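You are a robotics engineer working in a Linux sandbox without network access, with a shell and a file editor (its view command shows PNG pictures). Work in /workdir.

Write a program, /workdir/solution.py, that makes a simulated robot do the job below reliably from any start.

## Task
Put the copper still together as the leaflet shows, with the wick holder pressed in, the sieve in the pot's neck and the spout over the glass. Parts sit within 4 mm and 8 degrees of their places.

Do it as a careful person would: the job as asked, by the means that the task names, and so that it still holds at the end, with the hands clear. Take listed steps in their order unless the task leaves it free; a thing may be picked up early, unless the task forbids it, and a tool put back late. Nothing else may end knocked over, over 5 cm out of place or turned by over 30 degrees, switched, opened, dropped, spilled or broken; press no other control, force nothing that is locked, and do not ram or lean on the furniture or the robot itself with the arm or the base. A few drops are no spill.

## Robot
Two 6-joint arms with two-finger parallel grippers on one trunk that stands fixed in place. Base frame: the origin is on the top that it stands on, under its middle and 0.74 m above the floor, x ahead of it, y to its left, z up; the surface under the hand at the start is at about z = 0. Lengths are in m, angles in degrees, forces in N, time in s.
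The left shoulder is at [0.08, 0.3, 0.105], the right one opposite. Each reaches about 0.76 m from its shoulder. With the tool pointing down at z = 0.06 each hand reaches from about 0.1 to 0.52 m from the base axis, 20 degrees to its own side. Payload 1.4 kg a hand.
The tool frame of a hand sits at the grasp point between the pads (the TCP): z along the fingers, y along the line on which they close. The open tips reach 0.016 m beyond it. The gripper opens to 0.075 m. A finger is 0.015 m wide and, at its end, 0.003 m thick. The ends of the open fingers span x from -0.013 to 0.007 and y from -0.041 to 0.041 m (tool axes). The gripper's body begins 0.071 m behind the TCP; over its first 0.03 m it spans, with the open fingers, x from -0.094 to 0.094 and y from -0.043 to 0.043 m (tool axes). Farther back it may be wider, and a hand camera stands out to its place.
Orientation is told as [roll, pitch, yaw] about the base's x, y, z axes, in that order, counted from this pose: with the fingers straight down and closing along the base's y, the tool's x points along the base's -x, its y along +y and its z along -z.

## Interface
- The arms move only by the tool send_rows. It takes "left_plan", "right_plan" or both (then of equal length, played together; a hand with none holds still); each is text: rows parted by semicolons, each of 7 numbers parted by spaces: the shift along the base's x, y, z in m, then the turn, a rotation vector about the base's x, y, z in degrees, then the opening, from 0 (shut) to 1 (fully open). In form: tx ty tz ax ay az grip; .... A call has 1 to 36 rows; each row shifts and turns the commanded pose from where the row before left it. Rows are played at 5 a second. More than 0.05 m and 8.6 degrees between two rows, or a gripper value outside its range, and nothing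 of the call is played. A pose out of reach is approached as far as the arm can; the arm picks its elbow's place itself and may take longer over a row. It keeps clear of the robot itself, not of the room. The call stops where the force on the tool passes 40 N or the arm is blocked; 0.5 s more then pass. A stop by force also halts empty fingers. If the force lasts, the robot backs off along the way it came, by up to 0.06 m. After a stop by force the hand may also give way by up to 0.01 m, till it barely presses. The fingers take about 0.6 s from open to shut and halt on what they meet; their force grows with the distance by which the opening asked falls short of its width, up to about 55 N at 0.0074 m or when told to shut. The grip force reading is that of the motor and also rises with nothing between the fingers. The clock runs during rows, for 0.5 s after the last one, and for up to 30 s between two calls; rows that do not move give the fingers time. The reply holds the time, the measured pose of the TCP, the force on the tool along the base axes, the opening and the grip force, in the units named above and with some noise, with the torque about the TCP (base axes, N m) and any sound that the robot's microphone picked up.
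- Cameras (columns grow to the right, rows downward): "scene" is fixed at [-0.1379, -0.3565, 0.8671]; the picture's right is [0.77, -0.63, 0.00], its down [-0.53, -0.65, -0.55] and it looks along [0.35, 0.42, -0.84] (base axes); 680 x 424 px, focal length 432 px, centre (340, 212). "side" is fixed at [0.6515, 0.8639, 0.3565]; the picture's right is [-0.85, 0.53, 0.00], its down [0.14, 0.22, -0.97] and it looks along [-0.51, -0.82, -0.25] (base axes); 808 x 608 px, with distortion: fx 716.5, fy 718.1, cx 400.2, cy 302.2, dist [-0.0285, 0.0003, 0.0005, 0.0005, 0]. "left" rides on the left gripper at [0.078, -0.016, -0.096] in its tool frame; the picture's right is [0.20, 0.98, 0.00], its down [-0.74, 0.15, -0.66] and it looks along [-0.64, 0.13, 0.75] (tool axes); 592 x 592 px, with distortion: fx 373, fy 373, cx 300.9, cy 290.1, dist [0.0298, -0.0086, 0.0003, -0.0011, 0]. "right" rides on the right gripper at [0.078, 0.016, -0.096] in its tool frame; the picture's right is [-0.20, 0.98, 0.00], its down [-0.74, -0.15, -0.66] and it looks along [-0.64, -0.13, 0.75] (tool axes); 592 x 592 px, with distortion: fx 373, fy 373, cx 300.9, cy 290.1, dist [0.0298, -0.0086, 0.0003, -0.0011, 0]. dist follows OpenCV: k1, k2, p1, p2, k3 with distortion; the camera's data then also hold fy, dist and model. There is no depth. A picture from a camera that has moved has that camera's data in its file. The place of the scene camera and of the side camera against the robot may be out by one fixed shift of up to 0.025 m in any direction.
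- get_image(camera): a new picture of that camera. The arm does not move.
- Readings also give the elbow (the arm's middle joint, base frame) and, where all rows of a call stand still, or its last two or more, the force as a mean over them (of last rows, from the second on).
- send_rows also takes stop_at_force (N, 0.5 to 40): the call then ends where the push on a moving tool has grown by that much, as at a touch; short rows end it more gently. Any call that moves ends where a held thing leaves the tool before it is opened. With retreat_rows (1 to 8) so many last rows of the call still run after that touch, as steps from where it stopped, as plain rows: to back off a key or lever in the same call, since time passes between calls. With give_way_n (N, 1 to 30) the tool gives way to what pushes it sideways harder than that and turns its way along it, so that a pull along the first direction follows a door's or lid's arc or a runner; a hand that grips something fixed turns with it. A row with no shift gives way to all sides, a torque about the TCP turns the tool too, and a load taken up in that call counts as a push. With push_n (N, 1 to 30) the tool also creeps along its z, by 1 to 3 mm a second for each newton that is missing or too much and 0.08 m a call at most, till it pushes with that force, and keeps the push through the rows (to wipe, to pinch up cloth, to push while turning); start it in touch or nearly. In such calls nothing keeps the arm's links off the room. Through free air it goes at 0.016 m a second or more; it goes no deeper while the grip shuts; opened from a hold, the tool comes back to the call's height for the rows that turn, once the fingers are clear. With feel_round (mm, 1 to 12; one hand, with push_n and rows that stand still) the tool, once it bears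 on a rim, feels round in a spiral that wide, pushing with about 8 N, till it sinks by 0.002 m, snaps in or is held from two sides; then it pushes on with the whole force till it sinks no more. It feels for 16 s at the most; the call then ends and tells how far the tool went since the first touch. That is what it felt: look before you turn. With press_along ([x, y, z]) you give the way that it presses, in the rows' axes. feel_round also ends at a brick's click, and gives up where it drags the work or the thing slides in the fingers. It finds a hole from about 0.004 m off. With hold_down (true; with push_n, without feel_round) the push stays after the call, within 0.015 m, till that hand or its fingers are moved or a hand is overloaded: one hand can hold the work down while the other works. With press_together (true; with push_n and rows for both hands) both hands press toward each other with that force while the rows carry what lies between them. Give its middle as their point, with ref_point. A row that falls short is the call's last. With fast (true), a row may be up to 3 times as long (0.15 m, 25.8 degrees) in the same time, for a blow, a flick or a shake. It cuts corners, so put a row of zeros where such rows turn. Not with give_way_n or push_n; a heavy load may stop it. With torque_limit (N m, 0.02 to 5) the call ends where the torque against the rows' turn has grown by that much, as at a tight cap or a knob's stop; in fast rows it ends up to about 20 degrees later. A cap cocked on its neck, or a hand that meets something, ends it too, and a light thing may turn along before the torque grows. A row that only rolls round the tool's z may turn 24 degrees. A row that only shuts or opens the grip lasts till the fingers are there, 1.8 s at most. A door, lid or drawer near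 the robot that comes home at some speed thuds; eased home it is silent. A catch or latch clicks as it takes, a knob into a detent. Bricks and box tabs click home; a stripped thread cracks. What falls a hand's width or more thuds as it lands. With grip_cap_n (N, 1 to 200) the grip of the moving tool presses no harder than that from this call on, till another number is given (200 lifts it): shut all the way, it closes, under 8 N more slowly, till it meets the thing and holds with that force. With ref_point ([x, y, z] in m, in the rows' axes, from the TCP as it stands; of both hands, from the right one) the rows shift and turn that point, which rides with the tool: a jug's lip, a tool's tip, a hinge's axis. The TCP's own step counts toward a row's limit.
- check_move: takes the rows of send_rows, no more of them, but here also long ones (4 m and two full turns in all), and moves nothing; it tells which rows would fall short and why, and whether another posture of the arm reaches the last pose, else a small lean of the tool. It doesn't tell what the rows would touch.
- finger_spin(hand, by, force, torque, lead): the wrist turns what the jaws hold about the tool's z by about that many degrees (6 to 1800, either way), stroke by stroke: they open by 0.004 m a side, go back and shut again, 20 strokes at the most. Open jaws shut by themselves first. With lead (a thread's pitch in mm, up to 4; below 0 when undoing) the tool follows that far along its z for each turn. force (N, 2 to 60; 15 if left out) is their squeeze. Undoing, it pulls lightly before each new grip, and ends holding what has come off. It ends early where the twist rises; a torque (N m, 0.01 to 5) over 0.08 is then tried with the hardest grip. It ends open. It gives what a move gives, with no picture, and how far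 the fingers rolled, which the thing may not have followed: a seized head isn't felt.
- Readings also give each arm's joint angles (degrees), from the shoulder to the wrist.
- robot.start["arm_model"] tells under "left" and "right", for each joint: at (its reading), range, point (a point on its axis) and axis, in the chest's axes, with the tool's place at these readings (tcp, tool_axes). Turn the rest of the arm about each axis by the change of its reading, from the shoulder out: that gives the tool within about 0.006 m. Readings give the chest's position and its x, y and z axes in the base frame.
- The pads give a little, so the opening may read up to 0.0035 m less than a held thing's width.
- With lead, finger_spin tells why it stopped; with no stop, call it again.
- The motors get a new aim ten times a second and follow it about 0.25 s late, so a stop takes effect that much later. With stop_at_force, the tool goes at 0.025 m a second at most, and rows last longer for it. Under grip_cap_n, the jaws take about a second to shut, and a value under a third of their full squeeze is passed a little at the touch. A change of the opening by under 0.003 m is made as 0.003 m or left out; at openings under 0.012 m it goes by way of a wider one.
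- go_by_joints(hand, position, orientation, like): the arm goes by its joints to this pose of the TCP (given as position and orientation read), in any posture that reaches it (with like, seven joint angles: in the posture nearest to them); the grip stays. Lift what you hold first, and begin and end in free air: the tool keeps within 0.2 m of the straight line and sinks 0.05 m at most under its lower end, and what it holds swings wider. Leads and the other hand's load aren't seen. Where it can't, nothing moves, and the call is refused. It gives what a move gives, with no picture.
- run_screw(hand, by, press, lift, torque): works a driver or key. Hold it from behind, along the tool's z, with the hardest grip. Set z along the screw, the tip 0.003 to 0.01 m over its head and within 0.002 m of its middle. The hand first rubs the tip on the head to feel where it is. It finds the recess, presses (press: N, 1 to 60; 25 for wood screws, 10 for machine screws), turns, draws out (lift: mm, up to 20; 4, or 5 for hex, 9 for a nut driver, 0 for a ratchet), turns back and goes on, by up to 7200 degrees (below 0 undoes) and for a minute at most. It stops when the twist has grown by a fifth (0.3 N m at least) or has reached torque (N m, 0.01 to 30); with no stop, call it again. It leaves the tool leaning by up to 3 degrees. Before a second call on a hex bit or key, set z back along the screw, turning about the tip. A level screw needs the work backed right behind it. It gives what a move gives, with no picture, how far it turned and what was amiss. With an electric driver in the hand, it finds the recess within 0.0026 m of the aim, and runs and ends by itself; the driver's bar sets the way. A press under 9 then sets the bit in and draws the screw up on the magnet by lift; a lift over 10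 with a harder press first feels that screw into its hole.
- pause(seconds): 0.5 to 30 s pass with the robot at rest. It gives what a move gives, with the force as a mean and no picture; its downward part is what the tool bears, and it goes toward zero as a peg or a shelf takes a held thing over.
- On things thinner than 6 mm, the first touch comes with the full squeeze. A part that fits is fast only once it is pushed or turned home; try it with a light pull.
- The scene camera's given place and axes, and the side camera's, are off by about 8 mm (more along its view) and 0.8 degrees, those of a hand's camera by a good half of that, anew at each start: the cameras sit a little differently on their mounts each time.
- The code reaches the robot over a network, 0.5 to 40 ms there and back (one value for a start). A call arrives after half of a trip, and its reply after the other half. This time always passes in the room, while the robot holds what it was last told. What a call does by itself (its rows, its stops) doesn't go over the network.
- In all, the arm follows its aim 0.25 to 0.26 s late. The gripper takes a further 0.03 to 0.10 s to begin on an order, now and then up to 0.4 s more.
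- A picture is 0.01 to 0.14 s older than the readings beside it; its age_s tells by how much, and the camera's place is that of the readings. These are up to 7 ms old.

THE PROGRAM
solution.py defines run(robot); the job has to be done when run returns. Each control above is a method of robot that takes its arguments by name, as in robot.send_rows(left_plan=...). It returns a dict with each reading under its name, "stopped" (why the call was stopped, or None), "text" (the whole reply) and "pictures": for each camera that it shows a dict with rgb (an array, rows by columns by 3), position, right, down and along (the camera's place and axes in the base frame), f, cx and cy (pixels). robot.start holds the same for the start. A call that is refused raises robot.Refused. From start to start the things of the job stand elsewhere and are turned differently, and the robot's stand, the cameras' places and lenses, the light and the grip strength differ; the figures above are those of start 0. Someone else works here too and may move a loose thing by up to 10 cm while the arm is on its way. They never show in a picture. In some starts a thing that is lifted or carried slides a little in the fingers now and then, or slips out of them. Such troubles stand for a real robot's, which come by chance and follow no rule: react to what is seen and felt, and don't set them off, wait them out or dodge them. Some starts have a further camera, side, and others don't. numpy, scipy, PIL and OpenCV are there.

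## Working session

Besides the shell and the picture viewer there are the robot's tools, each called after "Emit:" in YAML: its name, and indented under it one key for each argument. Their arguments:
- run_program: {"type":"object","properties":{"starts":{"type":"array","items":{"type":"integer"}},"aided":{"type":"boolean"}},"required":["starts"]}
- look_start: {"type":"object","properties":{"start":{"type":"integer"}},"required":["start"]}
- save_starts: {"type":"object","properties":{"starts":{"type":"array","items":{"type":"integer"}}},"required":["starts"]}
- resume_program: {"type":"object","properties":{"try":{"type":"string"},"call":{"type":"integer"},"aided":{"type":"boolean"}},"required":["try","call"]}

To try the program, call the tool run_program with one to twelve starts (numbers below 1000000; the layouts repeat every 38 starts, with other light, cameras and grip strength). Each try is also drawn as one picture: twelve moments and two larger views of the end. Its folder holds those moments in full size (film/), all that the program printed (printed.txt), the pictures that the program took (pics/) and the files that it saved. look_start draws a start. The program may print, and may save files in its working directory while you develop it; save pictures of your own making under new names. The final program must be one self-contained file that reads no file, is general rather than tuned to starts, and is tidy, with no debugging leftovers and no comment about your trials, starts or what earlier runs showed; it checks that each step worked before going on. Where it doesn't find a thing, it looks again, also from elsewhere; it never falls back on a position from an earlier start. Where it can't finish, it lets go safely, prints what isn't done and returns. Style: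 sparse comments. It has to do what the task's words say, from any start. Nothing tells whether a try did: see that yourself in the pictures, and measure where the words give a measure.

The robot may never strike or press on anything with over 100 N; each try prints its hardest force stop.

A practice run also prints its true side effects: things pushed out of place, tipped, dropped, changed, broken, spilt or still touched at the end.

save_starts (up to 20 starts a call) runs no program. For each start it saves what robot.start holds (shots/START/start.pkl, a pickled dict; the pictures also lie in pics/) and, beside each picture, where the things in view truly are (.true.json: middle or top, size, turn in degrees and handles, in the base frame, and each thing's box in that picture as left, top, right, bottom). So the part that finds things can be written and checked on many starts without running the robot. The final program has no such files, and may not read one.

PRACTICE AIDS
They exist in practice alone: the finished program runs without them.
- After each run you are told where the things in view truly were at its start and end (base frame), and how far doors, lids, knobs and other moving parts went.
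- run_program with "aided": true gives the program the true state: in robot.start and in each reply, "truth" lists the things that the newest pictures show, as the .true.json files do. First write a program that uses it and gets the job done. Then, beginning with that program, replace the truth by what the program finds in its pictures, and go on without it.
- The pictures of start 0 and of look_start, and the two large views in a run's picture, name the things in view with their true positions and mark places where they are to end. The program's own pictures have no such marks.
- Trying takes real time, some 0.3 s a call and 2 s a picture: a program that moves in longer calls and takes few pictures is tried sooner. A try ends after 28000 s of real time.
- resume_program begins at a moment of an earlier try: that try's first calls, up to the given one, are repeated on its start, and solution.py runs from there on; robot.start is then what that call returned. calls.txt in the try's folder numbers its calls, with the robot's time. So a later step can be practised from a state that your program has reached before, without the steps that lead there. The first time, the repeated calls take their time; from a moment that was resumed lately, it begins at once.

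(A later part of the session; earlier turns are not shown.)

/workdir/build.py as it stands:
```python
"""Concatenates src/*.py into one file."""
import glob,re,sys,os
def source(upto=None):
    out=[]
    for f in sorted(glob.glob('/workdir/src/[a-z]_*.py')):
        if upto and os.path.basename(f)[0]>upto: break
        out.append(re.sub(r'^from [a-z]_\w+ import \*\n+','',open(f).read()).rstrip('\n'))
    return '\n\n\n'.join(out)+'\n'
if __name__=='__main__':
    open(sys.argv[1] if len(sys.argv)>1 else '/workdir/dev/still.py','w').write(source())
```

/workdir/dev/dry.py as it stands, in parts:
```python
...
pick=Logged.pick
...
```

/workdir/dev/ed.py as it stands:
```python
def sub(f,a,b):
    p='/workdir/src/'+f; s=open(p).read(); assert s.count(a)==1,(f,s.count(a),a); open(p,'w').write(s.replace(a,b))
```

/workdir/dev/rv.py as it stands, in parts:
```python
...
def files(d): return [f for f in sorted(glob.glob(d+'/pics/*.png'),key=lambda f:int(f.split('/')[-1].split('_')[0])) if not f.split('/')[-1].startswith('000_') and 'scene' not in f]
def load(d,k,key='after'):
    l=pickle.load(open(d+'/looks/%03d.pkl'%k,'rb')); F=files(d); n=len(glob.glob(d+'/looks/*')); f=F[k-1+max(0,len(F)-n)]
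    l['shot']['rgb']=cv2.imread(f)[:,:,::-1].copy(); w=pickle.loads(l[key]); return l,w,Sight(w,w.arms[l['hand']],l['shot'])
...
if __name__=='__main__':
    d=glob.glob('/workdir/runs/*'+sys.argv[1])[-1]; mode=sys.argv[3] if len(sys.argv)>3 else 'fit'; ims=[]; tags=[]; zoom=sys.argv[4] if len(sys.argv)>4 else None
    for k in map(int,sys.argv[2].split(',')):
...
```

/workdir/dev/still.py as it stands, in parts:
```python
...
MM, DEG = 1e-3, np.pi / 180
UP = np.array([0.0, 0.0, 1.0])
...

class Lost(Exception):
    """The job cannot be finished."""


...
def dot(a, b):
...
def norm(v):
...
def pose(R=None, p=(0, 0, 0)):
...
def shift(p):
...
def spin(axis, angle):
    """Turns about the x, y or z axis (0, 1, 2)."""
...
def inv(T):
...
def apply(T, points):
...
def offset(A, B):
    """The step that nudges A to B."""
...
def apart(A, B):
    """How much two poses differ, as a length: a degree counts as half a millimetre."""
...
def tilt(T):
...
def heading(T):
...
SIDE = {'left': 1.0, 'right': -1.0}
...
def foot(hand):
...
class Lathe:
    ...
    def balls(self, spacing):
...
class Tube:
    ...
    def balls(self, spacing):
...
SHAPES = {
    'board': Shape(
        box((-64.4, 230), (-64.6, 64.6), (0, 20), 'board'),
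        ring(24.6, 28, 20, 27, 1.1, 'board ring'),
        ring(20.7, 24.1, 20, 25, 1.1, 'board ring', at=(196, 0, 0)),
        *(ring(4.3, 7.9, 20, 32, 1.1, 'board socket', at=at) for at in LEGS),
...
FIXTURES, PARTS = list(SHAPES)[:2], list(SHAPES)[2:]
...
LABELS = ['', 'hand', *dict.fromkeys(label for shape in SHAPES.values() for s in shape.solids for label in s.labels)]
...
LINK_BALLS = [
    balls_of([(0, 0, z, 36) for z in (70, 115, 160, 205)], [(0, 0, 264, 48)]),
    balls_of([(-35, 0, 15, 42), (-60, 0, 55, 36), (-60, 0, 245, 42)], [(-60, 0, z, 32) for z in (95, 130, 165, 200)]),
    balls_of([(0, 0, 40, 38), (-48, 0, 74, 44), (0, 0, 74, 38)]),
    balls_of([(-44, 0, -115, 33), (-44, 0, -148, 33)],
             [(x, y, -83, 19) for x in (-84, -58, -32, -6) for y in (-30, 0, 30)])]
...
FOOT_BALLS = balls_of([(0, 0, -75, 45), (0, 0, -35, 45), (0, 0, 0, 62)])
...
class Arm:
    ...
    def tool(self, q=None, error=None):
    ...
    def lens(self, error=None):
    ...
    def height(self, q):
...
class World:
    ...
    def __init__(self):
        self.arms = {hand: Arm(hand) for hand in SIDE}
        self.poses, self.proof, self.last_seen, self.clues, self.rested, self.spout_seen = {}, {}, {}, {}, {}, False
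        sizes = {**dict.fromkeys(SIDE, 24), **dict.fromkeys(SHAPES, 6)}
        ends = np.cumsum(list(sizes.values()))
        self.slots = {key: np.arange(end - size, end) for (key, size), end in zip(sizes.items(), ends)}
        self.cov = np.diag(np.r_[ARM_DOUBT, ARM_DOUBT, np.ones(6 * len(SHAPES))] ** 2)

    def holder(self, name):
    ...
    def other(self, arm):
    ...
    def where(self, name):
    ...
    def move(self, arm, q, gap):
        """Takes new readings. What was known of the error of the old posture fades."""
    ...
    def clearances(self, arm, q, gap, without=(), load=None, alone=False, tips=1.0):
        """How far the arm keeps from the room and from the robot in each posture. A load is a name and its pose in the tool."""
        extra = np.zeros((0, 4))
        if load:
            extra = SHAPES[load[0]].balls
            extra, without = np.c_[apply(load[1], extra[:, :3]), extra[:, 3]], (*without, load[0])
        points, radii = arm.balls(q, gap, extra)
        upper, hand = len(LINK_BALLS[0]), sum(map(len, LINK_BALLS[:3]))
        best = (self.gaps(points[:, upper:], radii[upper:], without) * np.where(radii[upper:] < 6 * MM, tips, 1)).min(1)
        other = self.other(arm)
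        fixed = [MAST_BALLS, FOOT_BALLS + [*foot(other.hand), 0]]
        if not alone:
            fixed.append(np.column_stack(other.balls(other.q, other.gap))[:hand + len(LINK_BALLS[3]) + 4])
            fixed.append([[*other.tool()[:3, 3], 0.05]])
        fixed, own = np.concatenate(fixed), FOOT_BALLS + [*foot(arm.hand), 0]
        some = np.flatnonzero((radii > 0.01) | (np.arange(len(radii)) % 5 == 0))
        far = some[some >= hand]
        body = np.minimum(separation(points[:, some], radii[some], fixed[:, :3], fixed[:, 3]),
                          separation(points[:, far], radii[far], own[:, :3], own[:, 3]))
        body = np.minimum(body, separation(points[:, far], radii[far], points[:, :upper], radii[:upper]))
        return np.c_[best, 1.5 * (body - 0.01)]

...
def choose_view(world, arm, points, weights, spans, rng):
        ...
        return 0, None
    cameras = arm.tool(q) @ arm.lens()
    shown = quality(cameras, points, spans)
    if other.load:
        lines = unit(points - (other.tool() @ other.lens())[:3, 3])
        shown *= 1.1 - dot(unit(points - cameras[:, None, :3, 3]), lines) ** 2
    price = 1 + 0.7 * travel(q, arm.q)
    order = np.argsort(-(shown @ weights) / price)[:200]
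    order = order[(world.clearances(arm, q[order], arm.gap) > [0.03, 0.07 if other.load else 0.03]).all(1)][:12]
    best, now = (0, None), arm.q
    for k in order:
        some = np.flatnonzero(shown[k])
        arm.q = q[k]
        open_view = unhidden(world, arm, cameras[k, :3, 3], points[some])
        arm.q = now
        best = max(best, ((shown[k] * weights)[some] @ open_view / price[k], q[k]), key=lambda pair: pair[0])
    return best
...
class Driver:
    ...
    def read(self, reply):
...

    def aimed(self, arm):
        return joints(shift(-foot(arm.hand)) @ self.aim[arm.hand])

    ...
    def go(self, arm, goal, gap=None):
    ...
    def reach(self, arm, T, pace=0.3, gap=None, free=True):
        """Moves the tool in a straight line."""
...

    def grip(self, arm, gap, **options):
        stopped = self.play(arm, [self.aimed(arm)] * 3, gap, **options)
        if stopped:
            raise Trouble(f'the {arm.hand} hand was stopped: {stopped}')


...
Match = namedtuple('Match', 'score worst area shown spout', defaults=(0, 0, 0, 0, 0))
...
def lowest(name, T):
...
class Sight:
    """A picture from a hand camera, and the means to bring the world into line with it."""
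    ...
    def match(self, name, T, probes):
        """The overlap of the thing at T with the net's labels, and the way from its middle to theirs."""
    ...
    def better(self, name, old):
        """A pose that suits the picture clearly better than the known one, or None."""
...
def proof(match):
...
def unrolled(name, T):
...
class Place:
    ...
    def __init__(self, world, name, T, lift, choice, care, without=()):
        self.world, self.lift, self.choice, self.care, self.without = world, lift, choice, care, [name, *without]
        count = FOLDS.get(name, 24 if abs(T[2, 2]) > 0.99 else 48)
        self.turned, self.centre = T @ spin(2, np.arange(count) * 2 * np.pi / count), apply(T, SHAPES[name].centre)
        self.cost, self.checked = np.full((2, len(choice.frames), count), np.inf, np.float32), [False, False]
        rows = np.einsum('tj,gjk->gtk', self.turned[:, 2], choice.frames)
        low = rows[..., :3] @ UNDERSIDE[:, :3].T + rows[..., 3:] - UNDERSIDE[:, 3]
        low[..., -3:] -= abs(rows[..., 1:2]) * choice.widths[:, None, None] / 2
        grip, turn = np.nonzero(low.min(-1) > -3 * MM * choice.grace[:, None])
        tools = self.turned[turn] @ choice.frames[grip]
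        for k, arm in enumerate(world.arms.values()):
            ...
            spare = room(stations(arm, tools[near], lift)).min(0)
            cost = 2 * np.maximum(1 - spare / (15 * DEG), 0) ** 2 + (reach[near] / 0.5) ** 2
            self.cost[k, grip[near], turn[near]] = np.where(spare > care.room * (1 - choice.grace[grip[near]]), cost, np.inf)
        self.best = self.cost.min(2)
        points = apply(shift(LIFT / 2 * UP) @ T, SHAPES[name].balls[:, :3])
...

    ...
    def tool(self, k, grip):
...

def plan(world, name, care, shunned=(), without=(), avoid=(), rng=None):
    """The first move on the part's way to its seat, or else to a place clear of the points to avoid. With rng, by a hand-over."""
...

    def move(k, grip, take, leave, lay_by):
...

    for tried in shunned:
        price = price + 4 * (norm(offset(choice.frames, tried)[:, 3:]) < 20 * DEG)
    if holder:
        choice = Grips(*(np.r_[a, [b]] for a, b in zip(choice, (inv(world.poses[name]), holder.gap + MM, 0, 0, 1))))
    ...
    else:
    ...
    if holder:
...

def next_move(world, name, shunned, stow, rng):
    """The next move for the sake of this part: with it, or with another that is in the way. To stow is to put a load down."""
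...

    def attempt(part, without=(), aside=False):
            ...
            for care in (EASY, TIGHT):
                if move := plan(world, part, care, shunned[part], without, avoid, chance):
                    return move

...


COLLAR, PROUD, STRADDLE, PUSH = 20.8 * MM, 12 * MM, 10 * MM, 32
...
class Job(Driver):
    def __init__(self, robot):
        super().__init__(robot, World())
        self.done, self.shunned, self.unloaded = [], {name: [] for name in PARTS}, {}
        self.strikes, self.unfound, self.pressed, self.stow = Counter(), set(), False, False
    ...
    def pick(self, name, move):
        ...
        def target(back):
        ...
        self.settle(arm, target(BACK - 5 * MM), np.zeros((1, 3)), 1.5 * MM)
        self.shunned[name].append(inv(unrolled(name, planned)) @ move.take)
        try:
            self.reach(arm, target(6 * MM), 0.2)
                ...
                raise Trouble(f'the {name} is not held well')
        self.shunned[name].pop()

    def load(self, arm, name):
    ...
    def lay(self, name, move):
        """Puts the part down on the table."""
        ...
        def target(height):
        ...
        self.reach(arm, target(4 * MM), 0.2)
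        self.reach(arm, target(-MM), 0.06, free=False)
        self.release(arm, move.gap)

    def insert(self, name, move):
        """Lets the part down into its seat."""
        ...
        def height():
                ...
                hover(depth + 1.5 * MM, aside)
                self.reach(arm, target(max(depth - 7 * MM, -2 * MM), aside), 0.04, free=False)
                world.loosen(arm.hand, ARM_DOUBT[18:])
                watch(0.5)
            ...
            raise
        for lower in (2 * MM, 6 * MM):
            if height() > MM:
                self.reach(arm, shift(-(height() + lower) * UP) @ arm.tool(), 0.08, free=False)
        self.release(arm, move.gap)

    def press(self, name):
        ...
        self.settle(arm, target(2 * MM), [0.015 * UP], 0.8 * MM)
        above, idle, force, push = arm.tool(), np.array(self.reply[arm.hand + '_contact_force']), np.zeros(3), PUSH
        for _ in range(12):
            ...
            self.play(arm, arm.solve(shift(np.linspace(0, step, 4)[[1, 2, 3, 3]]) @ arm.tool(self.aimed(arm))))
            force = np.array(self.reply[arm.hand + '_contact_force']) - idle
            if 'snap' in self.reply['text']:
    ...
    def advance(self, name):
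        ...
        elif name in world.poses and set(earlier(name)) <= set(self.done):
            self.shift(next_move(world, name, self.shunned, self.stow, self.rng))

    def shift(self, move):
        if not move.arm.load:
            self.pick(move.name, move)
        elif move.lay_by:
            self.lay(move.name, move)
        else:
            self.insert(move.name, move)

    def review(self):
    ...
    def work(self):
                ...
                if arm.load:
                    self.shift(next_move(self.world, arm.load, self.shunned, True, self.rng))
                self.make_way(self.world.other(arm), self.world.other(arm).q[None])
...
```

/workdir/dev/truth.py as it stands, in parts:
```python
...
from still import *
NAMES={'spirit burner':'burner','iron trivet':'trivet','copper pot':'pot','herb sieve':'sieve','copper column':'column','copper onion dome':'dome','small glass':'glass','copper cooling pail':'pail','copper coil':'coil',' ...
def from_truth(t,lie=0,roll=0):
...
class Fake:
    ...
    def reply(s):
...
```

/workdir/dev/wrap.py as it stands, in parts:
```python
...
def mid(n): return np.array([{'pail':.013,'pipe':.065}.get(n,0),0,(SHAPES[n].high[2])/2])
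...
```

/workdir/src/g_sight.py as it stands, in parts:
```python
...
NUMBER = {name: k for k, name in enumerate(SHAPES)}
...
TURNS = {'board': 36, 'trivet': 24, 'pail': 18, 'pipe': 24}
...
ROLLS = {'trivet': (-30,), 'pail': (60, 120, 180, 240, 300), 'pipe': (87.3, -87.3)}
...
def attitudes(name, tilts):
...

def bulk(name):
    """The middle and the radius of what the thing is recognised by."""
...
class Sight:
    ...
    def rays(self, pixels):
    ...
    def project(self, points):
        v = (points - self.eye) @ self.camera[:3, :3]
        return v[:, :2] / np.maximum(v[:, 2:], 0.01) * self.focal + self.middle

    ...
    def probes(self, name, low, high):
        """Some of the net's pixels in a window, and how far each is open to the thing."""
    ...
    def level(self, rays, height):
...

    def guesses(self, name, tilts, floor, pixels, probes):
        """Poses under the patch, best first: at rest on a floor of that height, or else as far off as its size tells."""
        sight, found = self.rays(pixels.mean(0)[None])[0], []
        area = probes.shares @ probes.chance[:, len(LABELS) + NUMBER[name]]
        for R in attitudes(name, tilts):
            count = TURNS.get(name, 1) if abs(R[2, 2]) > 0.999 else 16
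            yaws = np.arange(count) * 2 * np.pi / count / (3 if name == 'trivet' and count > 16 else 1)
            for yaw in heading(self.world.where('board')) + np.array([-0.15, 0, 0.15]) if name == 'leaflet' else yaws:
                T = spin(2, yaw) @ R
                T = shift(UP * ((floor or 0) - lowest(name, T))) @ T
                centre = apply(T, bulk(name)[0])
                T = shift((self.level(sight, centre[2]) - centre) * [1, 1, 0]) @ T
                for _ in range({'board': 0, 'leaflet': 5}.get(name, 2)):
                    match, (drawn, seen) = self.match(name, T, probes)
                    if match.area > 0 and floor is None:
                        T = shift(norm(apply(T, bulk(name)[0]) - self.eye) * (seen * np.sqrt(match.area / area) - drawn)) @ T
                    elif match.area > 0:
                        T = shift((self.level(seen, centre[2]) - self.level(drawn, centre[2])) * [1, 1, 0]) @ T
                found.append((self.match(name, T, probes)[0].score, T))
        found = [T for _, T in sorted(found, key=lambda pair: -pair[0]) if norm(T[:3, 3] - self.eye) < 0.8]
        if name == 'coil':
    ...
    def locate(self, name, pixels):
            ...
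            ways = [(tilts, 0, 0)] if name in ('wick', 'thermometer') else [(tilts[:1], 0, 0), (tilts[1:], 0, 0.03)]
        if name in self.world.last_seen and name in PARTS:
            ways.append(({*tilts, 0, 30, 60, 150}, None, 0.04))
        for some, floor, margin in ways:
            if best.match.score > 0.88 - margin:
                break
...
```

```bash
cd /workdir/dev; cat > evf.py <<'E'
"""evf.py RUNGLOB [names]: how well fallen parts are found from single pictures"""
import rv,sys,glob,pickle,collections,time
from truth import *
from wrap import mid
NAT={'wick':None,'coil':90,'thermometer':None}
for d in sorted(glob.glob('/workdir/runs/'+sys.argv[1])):
    N=len(glob.glob(d+'/looks/*')); res=collections.defaultdict(list); first={}
    for k in range(1,N+1):
        l=pickle.load(open(d+'/looks/%03d.pkl'%k,'rb')); tr={NAMES[t['name']]:t for t in l['truth'] or [] if t['name'] in NAMES}; first={**tr,**first}
        w=pickle.loads(l['after'])
        if 'board' not in w.poses or 'pipe' not in first: continue
        G=w.poses['board']@inv(shift(np.array(first['pipe']['centre'])*[1,1,0]+(-.14,.3606,0))@spin(2,-np.pi/2)); a=w.arms[l['hand']]; cam=a.tool()@a.lens()
        for n,t in tr.items():
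            if n not in PARTS or w.holder(n) or (sys.argv[2:] and n not in sys.argv[2:]) or t['centre'][2]>.08 or t['centre'][2]<0: continue
            if t['tilt']<20 or (abs(t['tilt']-first[n]['tilt'])<3 and norm(np.subtract(t['centre'],first[n]['centre']))<.12 and n in NAT): continue
            c=apply(G,np.array(t['centre'])); v=apply(inv(cam),c); key=(n,t['tilt'],round(t['centre'][0],2),round(t['centre'][1],2))
            if not(v[2]>.05 and abs(v[0]/v[2])<.65 and -.65<v[1]/v[2]<-.05 and norm(v)<.42) or len(res[key])>=8: continue
            _,w2,_=rv.load(d,k); l['shot']['rgb']=_ if 0 else cv2.imread(rv.files(d)[k-1])[:,:,::-1].copy()
            w2.poses.pop(n,None); w2.proof.pop(n,None); w2.last_seen[n]=c; s=Sight(w2,w2.arms[l['hand']],l['shot'],l['done']); f=s.better(n,Match())
            if not f: res[key].append('%d:-'%k); continue
            e=norm(apply(f.pose,mid(n))-c)*1e3; dt=tilt(f.pose)/DEG-t['tilt']
            res[key].append('%d:%s%.2f'%(k,'' if e<8 and abs(dt)<12 else '!%.0f/%.0f='%(e,dt),f.match.score))
    for key,v in res.items(): print(d[-3:],key,' '.join(v),flush=True)
E
python3 evf.py '028*'
```

```text
214 ('wick', 90, 0.19, -0.09) 23:0.82 24:0.77 25:0.82 26:0.85
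214 ('dome', 70, -0.05, -0.06) 156:- 241:-
215 ('wick', 90, 0.22, -0.12) 30:0.79 31:0.74 32:0.80 33:0.81
215 ('dome', 70, 0.36, 0.23) 78:0.83 80:0.83 81:0.89 82:0.90 83:0.88
215 ('coil', 90, 0.17, -0.12) 134:0.82 135:0.83 136:0.83
215 ('pipe', 144, 0.56, -0.17) 149:- 150:- 154:- 159:- 207:- 231:-
216 ('wick', 90, 0.2, -0.12) 27:0.72 28:0.72 29:0.80 30:0.82
216 ('sieve', 113, 0.27, 0.2) 60:0.89 61:0.85 63:0.95 64:0.90 68:0.90 74:0.89 86:0.85 92:!15/-1=0.76
216 ('sieve', 112, 0.27, 0.2) 111:0.90 112:0.74 113:0.78 114:0.75
216 ('glass', 180, 0.39, -0.33) 147:- 148:0.82 149:0.71 150:0.63 151:0.72 152:0.86 153:!1/-180=0.81 154:!2/-180=0.81
216 ('glass', 180, 0.33, -0.12) 183:!3/-179=0.78 184:!5/-22=0.72 186:0.79 187:!5/-20=0.84 188:!4/-179=0.78 189:0.82 190:-
216 ('coil', 90, 0.17, 0.12) 223:0.70 224:!9/-2=0.70 225:0.72 235:!8/-2=0.73 236:!9/-2=0.72 237:0.71 247:0.73 248:!8/-2=0.70
216 ('coil', 90, 0.16, 0.12) 229:0.74 230:0.72 231:0.76 241:!8/-1=0.71 242:!9/-2=0.68 243:0.69
216 ('thermometer', 180, 0.33, -0.28) 292:0.74 293:0.71 294:- 295:-
216 ('thermometer', 57, 0.37, -0.24) 298:0.76 299:0.63 300:0.71 301:0.76
217 ('wick', 90, 0.23, -0.11) 60:0.79 61:0.65 62:0.81 63:0.76
217 ('trivet', 84, 0.36, 0.27) 78:- 79:- 80:- 82:- 86:- 90:- 95:0.80 107:-
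218 ('wick', 90, 0.19, 0.14) 31:0.77 32:0.61 33:0.79 34:0.61 35:0.79 36:0.66 37:0.80 38:0.77
219 ('wick', 134, 0.07, -0.02) 26:- 27:- 28:- 29:- 30:-
219 ('wick', 133, 0.07, -0.02) 33:- 34:- 35:- 36:- 37:0.70 38:0.70
220 ('wick', 90, 0.36, 0.47) 23:0.80 24:0.69 25:0.78 26:0.74
220 ('column', 180, 0.29, 0.35) 135:0.85 136:0.82 137:0.86 138:- 139:- 140:- 149:- 150:0.84
221 ('pot', 180, 0.48, -0.05) 51:- 52:- 53:- 58:- 59:- 60:- 61:- 62:-
221 ('pot', 180, 0.47, -0.04) 83:- 84:- 85:- 86:- 87:- 88:- 89:- 90:-
221 ('pot', 180, 0.47, -0.03) 99:- 100:- 101:- 102:- 103:- 104:- 105:- 106:!18/-105=0.64
221 ('pot', 180, 0.47, -0.02) 287:- 288:- 289:- 290:- 291:- 292:- 293:- 294:-
221 ('pot', 180, 0.46, -0.03) 386:- 387:- 388:- 389:- 390:- 391:- 392:- 393:-
```

```bash
cd /workdir/dev; cat > sl.py <<'E'
"""sl.py RUNGLOB: the real slips"""
import sys,glob,re,pickle
from truth import *
for d in sorted(glob.glob('/workdir/runs/'+sys.argv[1])):
    L=open(d+'/log.txt').read().split('\n'); step=None; pic=0; lastp=None
    for i,l in enumerate(L):
        w=l.split()
        if not w: continue
        if w[0] in('pick','insert','lay'): step=w[0]; n0=pic
        if w[0]=='pic': pic=int(w[1])
        if w[0]=='!!' and 'slipped' in l and (pic!=lastp):
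            lastp=pic; n=w[2]; tr=lambda k:{NAMES.get(t['name']):t for t in pickle.load(open(d+'/looks/%03d.pkl'%k,'rb'))['truth'] or []}
            b=tr(pic).get(n); a=None
            for k in range(pic+1,min(pic+60,len(glob.glob(d+'/looks/*')))):
                if n in tr(k): a=tr(k)[n]; break
            stop=[x.strip()[:110] for x in L[max(0,i-6):i] if 'STOP' in x or 'SOUND' in x]
            print(d[-12:],n,step,pic-n0,b and (b['centre'],b['tilt']),'->',a and (a['centre'],a['tilt']),stop)
E
python3 sl.py '02[2-8]*'; cat ../tmp/kl.log
```

```text
024_start153 pipe insert 0 ([0.469, -0.235, 0.096], 1) -> ([0.517, 0.096, 0.01], 94) ['STOP stopped in row 17 (right hand): the held thing left the tool; the commanded pose is now the measured one', "SOUND ['heard: thud']"]
024_start160 dome insert 0 ([0.361, 0.462, 0.057], 1) -> ([0.42, 0.154, 0.032], 70) ['STOP stopped in row 13 (left hand): the held thing left the tool; the commanded pose is now the measured one', "SOUND ['heard: thud']"]
025_start197 dome insert 0 ([0.333, 0.564, 0.055], 2) -> ([0.377, 0.659, 0.026], 108) ['STOP stopped in row 16 (left hand): the held thing left the tool; the commanded pose is now the measured one', "SOUND ['heard: thud']"]
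027_start204 pipe pick 3 ([0.47, -0.335, 0.077], 1) -> ([0.47, -0.334, 0.077], 0) ['STOP stopped in row 10 (left hand): the held thing left the tool; the commanded pose is now the measured one']
027_start206 burner pick 4 ([0.47, 0.317, 0.032], 2) -> ([0.487, 0.29, 0.015], 0) ['STOP stopped in row 6 (left hand): the held thing left the tool; the commanded pose is now the measured one']
027_start209 coil pick 4 ([0.202, 0.004, 0.048], 90) -> ([0.223, -0.097, 0.025], 84) ['STOP stopped in row 7 (left hand): the held thing left the tool; the commanded pose is now the measured one', "SOUND ['heard: thud, thud']"]
028_start214 column insert 0 ([0.192, -0.199, 0.052], 0) -> ([0.209, -0.209, 0.029], 0) ['STOP stopped in row 4 (right hand): the held thing left the tool; the commanded pose is now the measured one']
028_start217 burner insert 0 ([0.145, 0.075, 0.038], 0) -> ([0.187, 0.074, 0.015], 0) ['STOP stopped in row 6 (left hand): the held thing left the tool; the commanded pose is now the measured one']
028_start219 wick lay 0 ([0.179, -0.122, 0.037], 95) -> ([0.067, -0.024, 0.012], 134) ['STOP stopped in row 18 (right hand): the held thing left the tool; the commanded pose is now the measured one']
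028_start220 pot insert 0 ([0.55, 0.398, 0.059], 2) -> ([0.553, 0.407, 0.045], 0) ['STOP stopped in row 5 (left hand): the held thing left the tool; the commanded pose is now the measured one']
028_start220 column lay 1 ([0.285, 0.313, 0.049], 178) -> ([0.295, 0.349, 0.029], 180) ['STOP stopped in row 4 (left hand): the held thing left the tool; the commanded pose is now the measured one']
028_start214 240 qa 0.33 {'coil': 34, 'ther': 17, 'wick': 9, 'boar': 3, 'leaf': 7, 'colu': 121, 'dome': 2, 'pipe': 4, 'siev': 6, 'pail': 11, 'glas': 2} dome70:138/0.15 138s
028_start215 214 qa 0.36 {'coil': 10, 'wick': 10, 'dome': 2, 'leaf': 14, 'colu': 2, 'pipe': 1, 'ther': 2, 'pail': 2} dome70:6/0.14 pipe144:83/0.18 111s
```

```bash
cd /workdir/dev; python3 rv.py 028_start215 150,207 both; cp ../tmp/a.jpg ../tmp/b.jpg;  python3 rv.py 028_start217 79,95 both; python3 -c "
import cv2,numpy as np
a,b=cv2.imread('../tmp/b.jpg'),cv2.imread('../tmp/a.jpg'); cv2.imwrite('../tmp/a.jpg',cv2.resize(np.hstack([a,b]),None,fx=.62,fy=.62,interpolation=cv2.INTER_AREA))"
```

```text
(no output)
```

View /workdir/tmp/a.jpg

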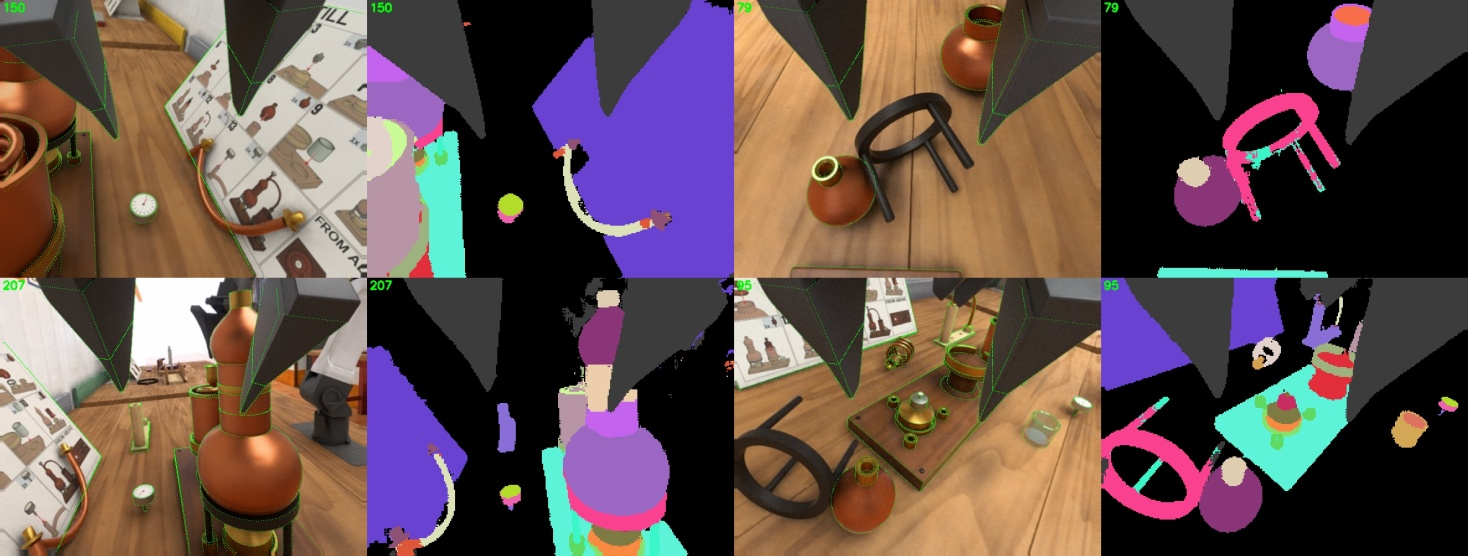

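```bash
cd /workdir/dev; cp -r ../src ../tmp/src_1230_13; cat > /tmp/e1.py <<'E'
from ed import sub
sub('a_kin.py','''class Lost(Exception):''','''class Moved(Trouble):
    """A thing is not where the plan had it."""


class Lost(Exception):''')
sub('e_motion.py','''    def grip(self, arm, gap, **options):''','''    def sink(self, arm, T, left):
        """Lets the tool down to T, and aims lower while only friction keeps it short. left() is the way still to go."""
        idle = self.force(arm)[2]
        for extra in np.arange(4) * 3 * MM:
            before = left()
            self.reach(arm, shift(-extra * UP) @ T, 0.05, free=False)
            if left() < 1.5 * MM or self.force(arm)[2] > idle + 6 or (extra and before - left() < 0.8 * MM):
                return

    def grip(self, arm, gap, **options):''')
sub('e_motion.py','''    def aimed(self, arm):''','''    def force(self, arm):
        return np.array(self.reply[arm.hand + '_contact_force'])

    def aimed(self, arm):''')
J='i_job.py'
sub(J,'''                self.reach(arm, target(max(depth - 7 * MM, -2 * MM), aside), 0.04, free=False)
''','''                self.sink(arm, target(max(depth - 7 * MM, -2 * MM), aside), lambda: height() - max(depth - 7 * MM, 0))
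''')
sub(J,'''        for lower in (2 * MM, 6 * MM):
            if height() > MM:
                self.reach(arm, shift(-(height() + lower) * UP) @ arm.tool(), 0.08, free=False)
''','''        if height() > MM:
            self.sink(arm, shift(-(height() + 2 * MM) * UP) @ arm.tool(), lambda: height() + 0.5 * MM)
''')
sub(J,'''        self.reach(arm, target(-MM), 0.06, free=False)
''','''        self.sink(arm, target(-MM), lambda: lowest(name, world.where(name)))
''')
sub(J,"arm.tool(), np.array(self.reply[arm.hand + '_contact_force']), np.zeros(3), PUSH","arm.tool(), self.force(arm), np.zeros(3), PUSH")
sub(J,"force = np.array(self.reply[arm.hand + '_contact_force']) - idle","force = self.force(arm) - idle")
sub(J,"self.done, self.shunned, self.unloaded = [], {name: [] for name in PARTS}, {}","self.done, self.unloaded = [], {}")
sub(J,"        self.shunned[name].append(inv(unrolled(name, planned)) @ move.take)\n","")
sub(J,"        self.shunned[name].pop()\n","")
sub(J,"next_move(world, name, self.shunned, self.stow, self.rng)","next_move(world, name, self.stow, self.rng)")
sub(J,"next_move(self.world, arm.load, self.shunned, True, self.rng)","next_move(self.world, arm.load, True, self.rng)")
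sub(J,'''        if not move.arm.load:
            self.pick(move.name, move)
        elif move.lay_by:
            self.lay(move.name, move)
        else:
            self.insert(move.name, move)
''','''        """Makes the move. Where it fails, the hand is to come another way next time."""
        step, tool = (self.lay if move.lay_by else self.insert, move.leave) if move.arm.load else (self.pick, move.take)
        try:
            step(move.name, move)
        except Trouble as trouble:
            if not isinstance(trouble, Moved):
                self.world.shunned[move.arm.hand].append(tool)
            raise
''')
import re
s=open('/workdir/src/'+J).read()
s,n=re.subn(r"raise Trouble\((f'the \{[^']*(has slipped out of the hand|has gone|lies elsewhere|has slid in the fingers)')\)",r"raise Moved(\1)",s); print(n)
open('/workdir/src/'+J,'w').write(s)
D='d_world.py'
sub(D,'''        self.poses, self.proof, self.last_seen, self.clues, self.rested, self.spout_seen = {}, {}, {}, {}, {}, False
''','''        self.poses, self.proof, self.last_seen, self.clues, self.rested, self.spout_seen = {}, {}, {}, {}, {}, False
        self.shunned = {hand: [] for hand in SIDE}
''')
sub(D,'''            fixed.append(np.column_stack(other.balls(other.q, other.gap))[:hand + len(LINK_BALLS[3]) + 4])
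            fixed.append([[*other.tool()[:3, 3], 0.05]])
        fixed, own = np.concatenate(fixed), FOOT_BALLS + [*foot(arm.hand), 0]
''','''            fixed.append(np.column_stack(other.balls(other.q, other.gap))[:hand + len(LINK_BALLS[3]) + 4] + [0, 0, 0, 0.02])
            fixed.append([[*other.tool()[:3, 3], 0.06]])
        fixed, own = np.concatenate(fixed), FOOT_BALLS + [*foot(arm.hand), 0.013]
''')
sub(D,"[0.03, 0.07 if other.load else 0.03]","[0.03, 0.045 if other.load else 0.03]")
H='h_plan.py'
sub(H,'''            cost = 2 * np.maximum(1 - spare / (15 * DEG), 0) ** 2 + (reach[near] / 0.5) ** 2
''','''            cost = 2 * np.maximum(1 - spare / (15 * DEG), 0) ** 2 + (reach[near] / 0.5) ** 2
            cost += sum(4 * (apart(tools[near], tried) < 0.018) for tried in world.shunned[arm.hand] if len(near))
''')
sub(H,"def plan(world, name, care, shunned=(), without=(), avoid=(), rng=None):","def plan(world, name, care, without=(), avoid=(), rng=None):")
sub(H,'''    for tried in shunned:
        price = price + 4 * (norm(offset(choice.frames, tried)[:, 3:]) < 20 * DEG)
''','')
sub(H,"def next_move(world, name, shunned, stow, rng):","def next_move(world, name, stow, rng):")
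sub(H,"plan(world, part, care, shunned[part], without, avoid, chance)","plan(world, part, care, without, avoid, chance)")
E
python3 /tmp/e1.py 2>&1 || PYTHONPATH=. python3 /tmp/e1.py; cd ..; python3 build.py; grep -n "shunned" src/*.py dev/*.py | grep -v still.py | cut -c1-170; cat dev/dry.py; cat tmp/kl.log | tail -5
```

```text
Traceback (most recent call last):
  File "/tmp/e1.py", line 1, in <module>
    from ed import sub
ModuleNotFoundError: No module named 'ed'
6
src/d_world.py:96:        self.shunned = {hand: [] for hand in SIDE}
src/h_plan.py:173:            cost += sum(4 * (apart(tools[near], tried) < 0.018) for tried in world.shunned[arm.hand] if len(near))
src/i_job.py:387:                self.world.shunned[move.arm.hand].append(tool)
"""dry run of the job on a fake robot that sees nothing wrong"""
from slips import *
import collections,tfall,sys
os.chdir('../tmp'); open('log.txt','w')
job=pickle.load(open('../runs/026_start204/end.pkl','rb')); job.__class__=Slippy; job.todrop=sys.argv[1:]; w=job.world; w.rested={}; w.spout_seen=True
fresh=Job(Fake())
for a,b in((job,fresh),(w,fresh.world)):
    for k,v in b.__dict__.items(): a.__dict__.setdefault(k,v)
class F(Fake):
    n=0; pics=0; width={}
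    def send_rows(s,**kw):
        r=super().send_rows(**kw)
        for h in SIDE:
            if s.g[h]==0: r[h+'_finger_gap']=s.width[h]-MM
        return r
r=F(); r.T=dict(job.aim); job.robot=r; job.reply=r.reply(); rng=np.random.default_rng(1)
def look(s,arm,*a,**k):
    for n in PARTS:
        if n not in w.poses:
            w.poses[n]=shift(w.last_seen[n]); w.put(n,tfall.fallen(w,n,tfall.FELL[n][0],rng),LYING,1); w.spout_seen=True
        w.proof[n]=1
    s.matches={n:Match(1) for n in SHAPES}; return s.matches
Logged.look=look
Logged.press=lambda s,n:setattr(s,'pressed',True)
pick=Logged.pick
def p(s,n,m): r.width[m.arm.hand]=m.width; return pick(s,n,m)
Logged.pick=p
job.work(); print(r.calls,'%.0f'%r.t,'%.1f'%time.process_time(),job.done)
028_start214 240 qa 0.33 {'coil': 34, 'ther': 17, 'wick': 9, 'boar': 3, 'leaf': 7, 'colu': 121, 'dome': 2, 'pipe': 4, 'siev': 6, 'pail': 11, 'glas': 2} dome70:138/0.15 138s
028_start215 214 qa 0.36 {'coil': 10, 'wick': 10, 'dome': 2, 'leaf': 14, 'colu': 2, 'pipe': 1, 'ther': 2, 'pail': 2} dome70:6/0.14 pipe144:83/0.18 111s
028_start216 306 qa 0.37 {'coil': 12, 'wick': 7, 'glas': 31, 'pail': 3, 'pipe': 2, 'leaf': 4, 'colu': 1, 'boar': 1, 'ther': 2} ther57:290/0.20 siev113:43/0.36 178s
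```

```bash
cd /workdir/dev; sed -n '/def probes/,/def extent/p' ../src/g_sight.py | tail -22; cat > e.py <<'E'
from ed import sub
G='g_sight.py'
sub(G,'''    def guesses(self, name, tilts, floor, pixels, probes):
        """Poses under the patch, best first: at rest on a floor of that height, or else as far off as its size tells."""
        sight, found = self.rays(pixels.mean(0)[None])[0], []
        area = probes.shares @ probes.chance[:, len(LABELS) + NUMBER[name]]
        for R in attitudes(name, tilts):
            count = TURNS.get(name, 1) if abs(R[2, 2]) > 0.999 else 16
            yaws = np.arange(count) * 2 * np.pi / count / (3 if name == 'trivet' and count > 16 else 1)
            for yaw in heading(self.world.where('board')) + np.array([-0.15, 0, 0.15]) if name == 'leaflet' else yaws:
                T = spin(2, yaw) @ R
                T = shift(UP * ((floor or 0) - lowest(name, T))) @ T
                centre = apply(T, bulk(name)[0])
                T = shift((self.level(sight, centre[2]) - centre) * [1, 1, 0]) @ T
                for _ in range({'board': 0, 'leaflet': 5}.get(name, 2)):
                    match, (drawn, seen) = self.match(name, T, probes)
                    if match.area > 0 and floor is None:
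                        T = shift(norm(apply(T, bulk(name)[0]) - self.eye) * (seen * np.sqrt(match.area / area) - drawn)) @ T
                    elif match.area > 0:
                        T = shift((self.level(seen, centre[2]) - self.level(drawn, centre[2])) * [1, 1, 0]) @ T
                found.append((self.match(name, T, probes)[0].score, T))
''','''    def resting(self, name, tilts):
        """The attitudes with these tilts, at all headings."""
        if name == 'leaflet':
            yield from spin(2, heading(self.world.where('board')) + np.array([-0.15, 0, 0.15]))
        for R in attitudes(name, tilts) if name != 'leaflet' else ():
            count = TURNS.get(name, 1) if abs(R[2, 2]) > 0.999 else 16
            yield from spin(2, np.arange(count) * 2 * np.pi / count / (3 if name == 'trivet' and count > 16 else 1)) @ R

    def leaning(self, name, pixels):
        """Attitudes of any kind, each unlike the others, whose silhouettes are most like the patch."""
        shape, turns = SHAPES[name], pose(Rotation.random(2500 if name in ROLLS else 500, self.rng).as_matrix())
        points = apply(turns, self.rng.permutation(shape.skin[:, :3])[:500] - shape.centre)
        points += self.level(self.rays(pixels.mean(0)[None])[0], shape.radius / 2)
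        drawn, seen = stencils(self.project(points)), stencils(pixels[None])
        turns = turns[np.argsort(-(drawn & seen).sum(1) / (drawn | seen).sum(1))]
        for _ in range(45):
            yield (best := turns[0])
            turns = turns[dot(turns, best).sum(1) < 3.88] if name in ROLLS else turns[turns[..., 2] @ best[:, 2] < 0.96]

    def guesses(self, name, turns, floor, pixels, probes):
        """Poses under the patch, best first: at rest on a floor of that height, or else as far off as its size tells."""
        sight, found = self.rays(pixels.mean(0)[None])[0], []
        area = probes.shares @ probes.chance[:, len(LABELS) + NUMBER[name]]
        for T in turns:
            T = shift(UP * ((floor or 0) - lowest(name, T))) @ T
            centre = apply(T, bulk(name)[0])
            T = shift((self.level(sight, centre[2]) - centre) * [1, 1, 0]) @ T
            for _ in range({'board': 0, 'leaflet': 5}.get(name, 2)):
                match, (drawn, seen) = self.match(name, T, probes)
                if match.area > 0 and floor is None:
                    T = shift(norm(apply(T, bulk(name)[0]) - self.eye) * (seen * np.sqrt(match.area / area) - drawn)) @ T
                elif match.area > 0:
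                    T = shift((self.level(seen, centre[2]) - self.level(drawn, centre[2])) * [1, 1, 0]) @ T
            found.append((self.match(name, T, probes)[0].score, T))
''')
sub(G,'''        if name in self.world.last_seen and name in PARTS:
            ways.append(({*tilts, 0, 30, 60, 150}, None, 0.04))
        for some, floor, margin in ways:
''','''        ways = [(self.resting(name, some), *more) for some, *more in ways]
        if name in self.world.last_seen and name in PARTS:
            ways.append((self.leaning(name, pixels), None, 0.04))
        for some, floor, margin in ways:
''')
sub(G,"        return v[:, :2] / np.maximum(v[:, 2:], 0.01) * self.focal + self.middle","        return v[..., :2] / np.maximum(v[..., 2:], 0.01) * self.focal + self.middle")
sub(G,'''def bulk(name):''','''def stencils(pixels):
    """For each set of pixels, the cells that it fills in a coarse grid laid over it."""
    low, high = pixels.min(1, keepdims=True), pixels.max(1, keepdims=True)
    cells = ((pixels - (low + high) / 2) / (high - low).max(2, keepdims=True) * 11.9 + 6).astype(int) @ [12, 1]
    filled = np.zeros((len(pixels), 144), bool)
    filled[np.arange(len(pixels))[:, None], cells] = True
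    return filled


def bulk(name):''')
E
python3 e.py; cd ..; python3 build.py; cd dev; time python3 evf.py '028_start21[579]' pipe trivet wick; cat ../tmp/kl.log | tail -5 | cut -c1-20
```

```text
        rays, chance = self.rays(2 * cells[:, ::-1] + 0.5), self.chance[cells[:, 0], cells[:, 1]]
        depth = self.world.cast(self.eye, rays, [name])[0]
        unknown = [len(LABELS) + NUMBER[other] for other in SHAPES if other not in self.world.poses and other != name]
        hidden = np.maximum(chance[:, [1, *unknown]].sum(1), self.world.behind_robot(self.arm, self.eye, rays, np.minimum(depth, 0.6)))
        openness = 1 - 0.9 * hidden * (1 - chance[:, len(LABELS) + NUMBER[name]])
        return Probes(chance, rays, shares * openness, openness, depth)

    def match(self, name, T, probes):
        """The overlap of the thing at T with the net's labels, and the way from its middle to theirs."""
        chance, rays, shares, openness, depth = probes
        t, kind = SHAPES[name].cast(T, self.eye, rays)
        kinds = np.flatnonzero(OWNER == NUMBER[name])
        drawn = (kind[:, None] == kinds) & (t < depth + 2 * MM)[:, None]
        drawn, seen = np.c_[drawn, drawn.any(1)], chance[:, [*kinds, len(LABELS) + NUMBER[name]]]
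        both, either = shares @ (drawn * seen), shares @ np.maximum(drawn, seen) + 1e-6
        weights = np.sqrt(either) * np.r_[np.ones(len(kinds)), len(kinds)]
        middles = [unit((shares * mask[:, -1]) @ rays) for mask in (drawn, seen)]
        score, area = weights @ (both / either) / weights.sum(), shares @ drawn[:, -1]
        shown, spout = area / (shares / openness @ np.isfinite(t) + 1), (both * both / either)[:-1] @ (kinds == SPOUT)
        return Match(score, ((both + 25) / (either + 25)).min(), area, shown, spout), middles

    def extent(self, name, T):
215 ('wick', 90, 0.22, -0.12) 30:0.79 31:0.74 32:0.80 33:0.81
215 ('pipe', 144, 0.56, -0.17) 149:- 150:- 154:- 159:- 207:- 231:-
217 ('wick', 90, 0.23, -0.11) 60:0.79 61:0.65 62:0.81 63:0.76
217 ('trivet', 84, 0.36, 0.27) 78:- 79:- 80:- 82:0.67 86:- 90:- 95:0.79 107:-
219 ('wick', 134, 0.07, -0.02) 26:- 27:- 28:- 29:- 30:-
219 ('wick', 133, 0.07, -0.02) 33:- 34:- 35:- 36:- 37:0.70 38:0.70
028_start214 240 qa 
028_start215 214 qa 
028_start216 306 qa 
real	0m16.438s
user	0m15.499s
sys	0m0.428s
```

```bash
cd /workdir; ps aux | grep -E "python" | grep -v grep | cut -c1-200; cat tmp/kl.log | tail; ls data/new; tail -3 tmp/h0.log; cat tmp/lr.txt; wc -l src/*.py; df -h /workdir | tail -1; free -m
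```

```text
028_start214 240 qa 0.33 {'coil': 34, 'ther': 17, 'wick': 9, 'boar': 3, 'leaf': 7, 'colu': 121, 'dome': 2, 'pipe': 4, 'siev': 6, 'pail': 11, 'glas': 2} dome70:138/0.15 138s
028_start215 214 qa 0.36 {'coil': 10, 'wick': 10, 'dome': 2, 'leaf': 14, 'colu': 2, 'pipe': 1, 'ther': 2, 'pail': 2} dome70:6/0.14 pipe144:83/0.18 111s
028_start216 306 qa 0.37 {'coil': 12, 'wick': 7, 'glas': 31, 'pail': 3, 'pipe': 2, 'leaf': 4, 'colu': 1, 'boar': 1, 'ther': 2} ther57:290/0.20 siev113:43/0.36 178s
028_start217 159 qa 0.41 {'coil': 4, 'wick': 10, 'dome': 1, 'colu': 1} wick90:1/-0.12! triv84:90/0.31 82s
028_start218 149 qa 0.34 {'coil': 9, 'wick': 21, 'burn': 1, 'colu': 1, 'ther': 4, 'glas': 1, 'pail': 1, 'leaf': 2} 82s
028_start219 128 qa 0.40 {'coil': 4, 'colu': 12, 'wick': 97, 'burn': 4, 'glas': 3, 'pipe': 1, 'pot': 1} wick134:6/0.11 wick133:6/0.16 59s
028_start220 178 qa 0.35 {'coil': 7, 'wick': 13, 'colu': 61} 90s
028_start221 411 qa 0.37 {'wick': 17, 'pail': 1, 'siev': 2, 'leaf': 13, 'colu': 9, 'pipe': 3, 'dome': 3, 'pot': 2} coil90:318/0.28 226s
j028_start214.pkl
j028_start215.pkl
j028_start216.pkl
j028_start217.pkl
j028_start218.pkl
j028_start219.pkl
j028_start220.pkl
j028_start221.pkl
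204704 0.5665
208685 0.5470
212727 0.5639
0.0025 1e7 2e7
   157 src/a_kin.py
   218 src/b_geom.py
    94 src/c_models.py
   398 src/d_world.py
   138 src/e_motion.py
    61 src/f_net.py
   522 src/g_sight.py
   385 src/h_plan.py
   434 src/i_job.py
  2407 total
/dev/vda        252G   11G   71G  14% /
               total        used        free      shared  buff/cache   available
Mem:            3984         811        2570          13         868        3172
Swap:              0           0           0
```

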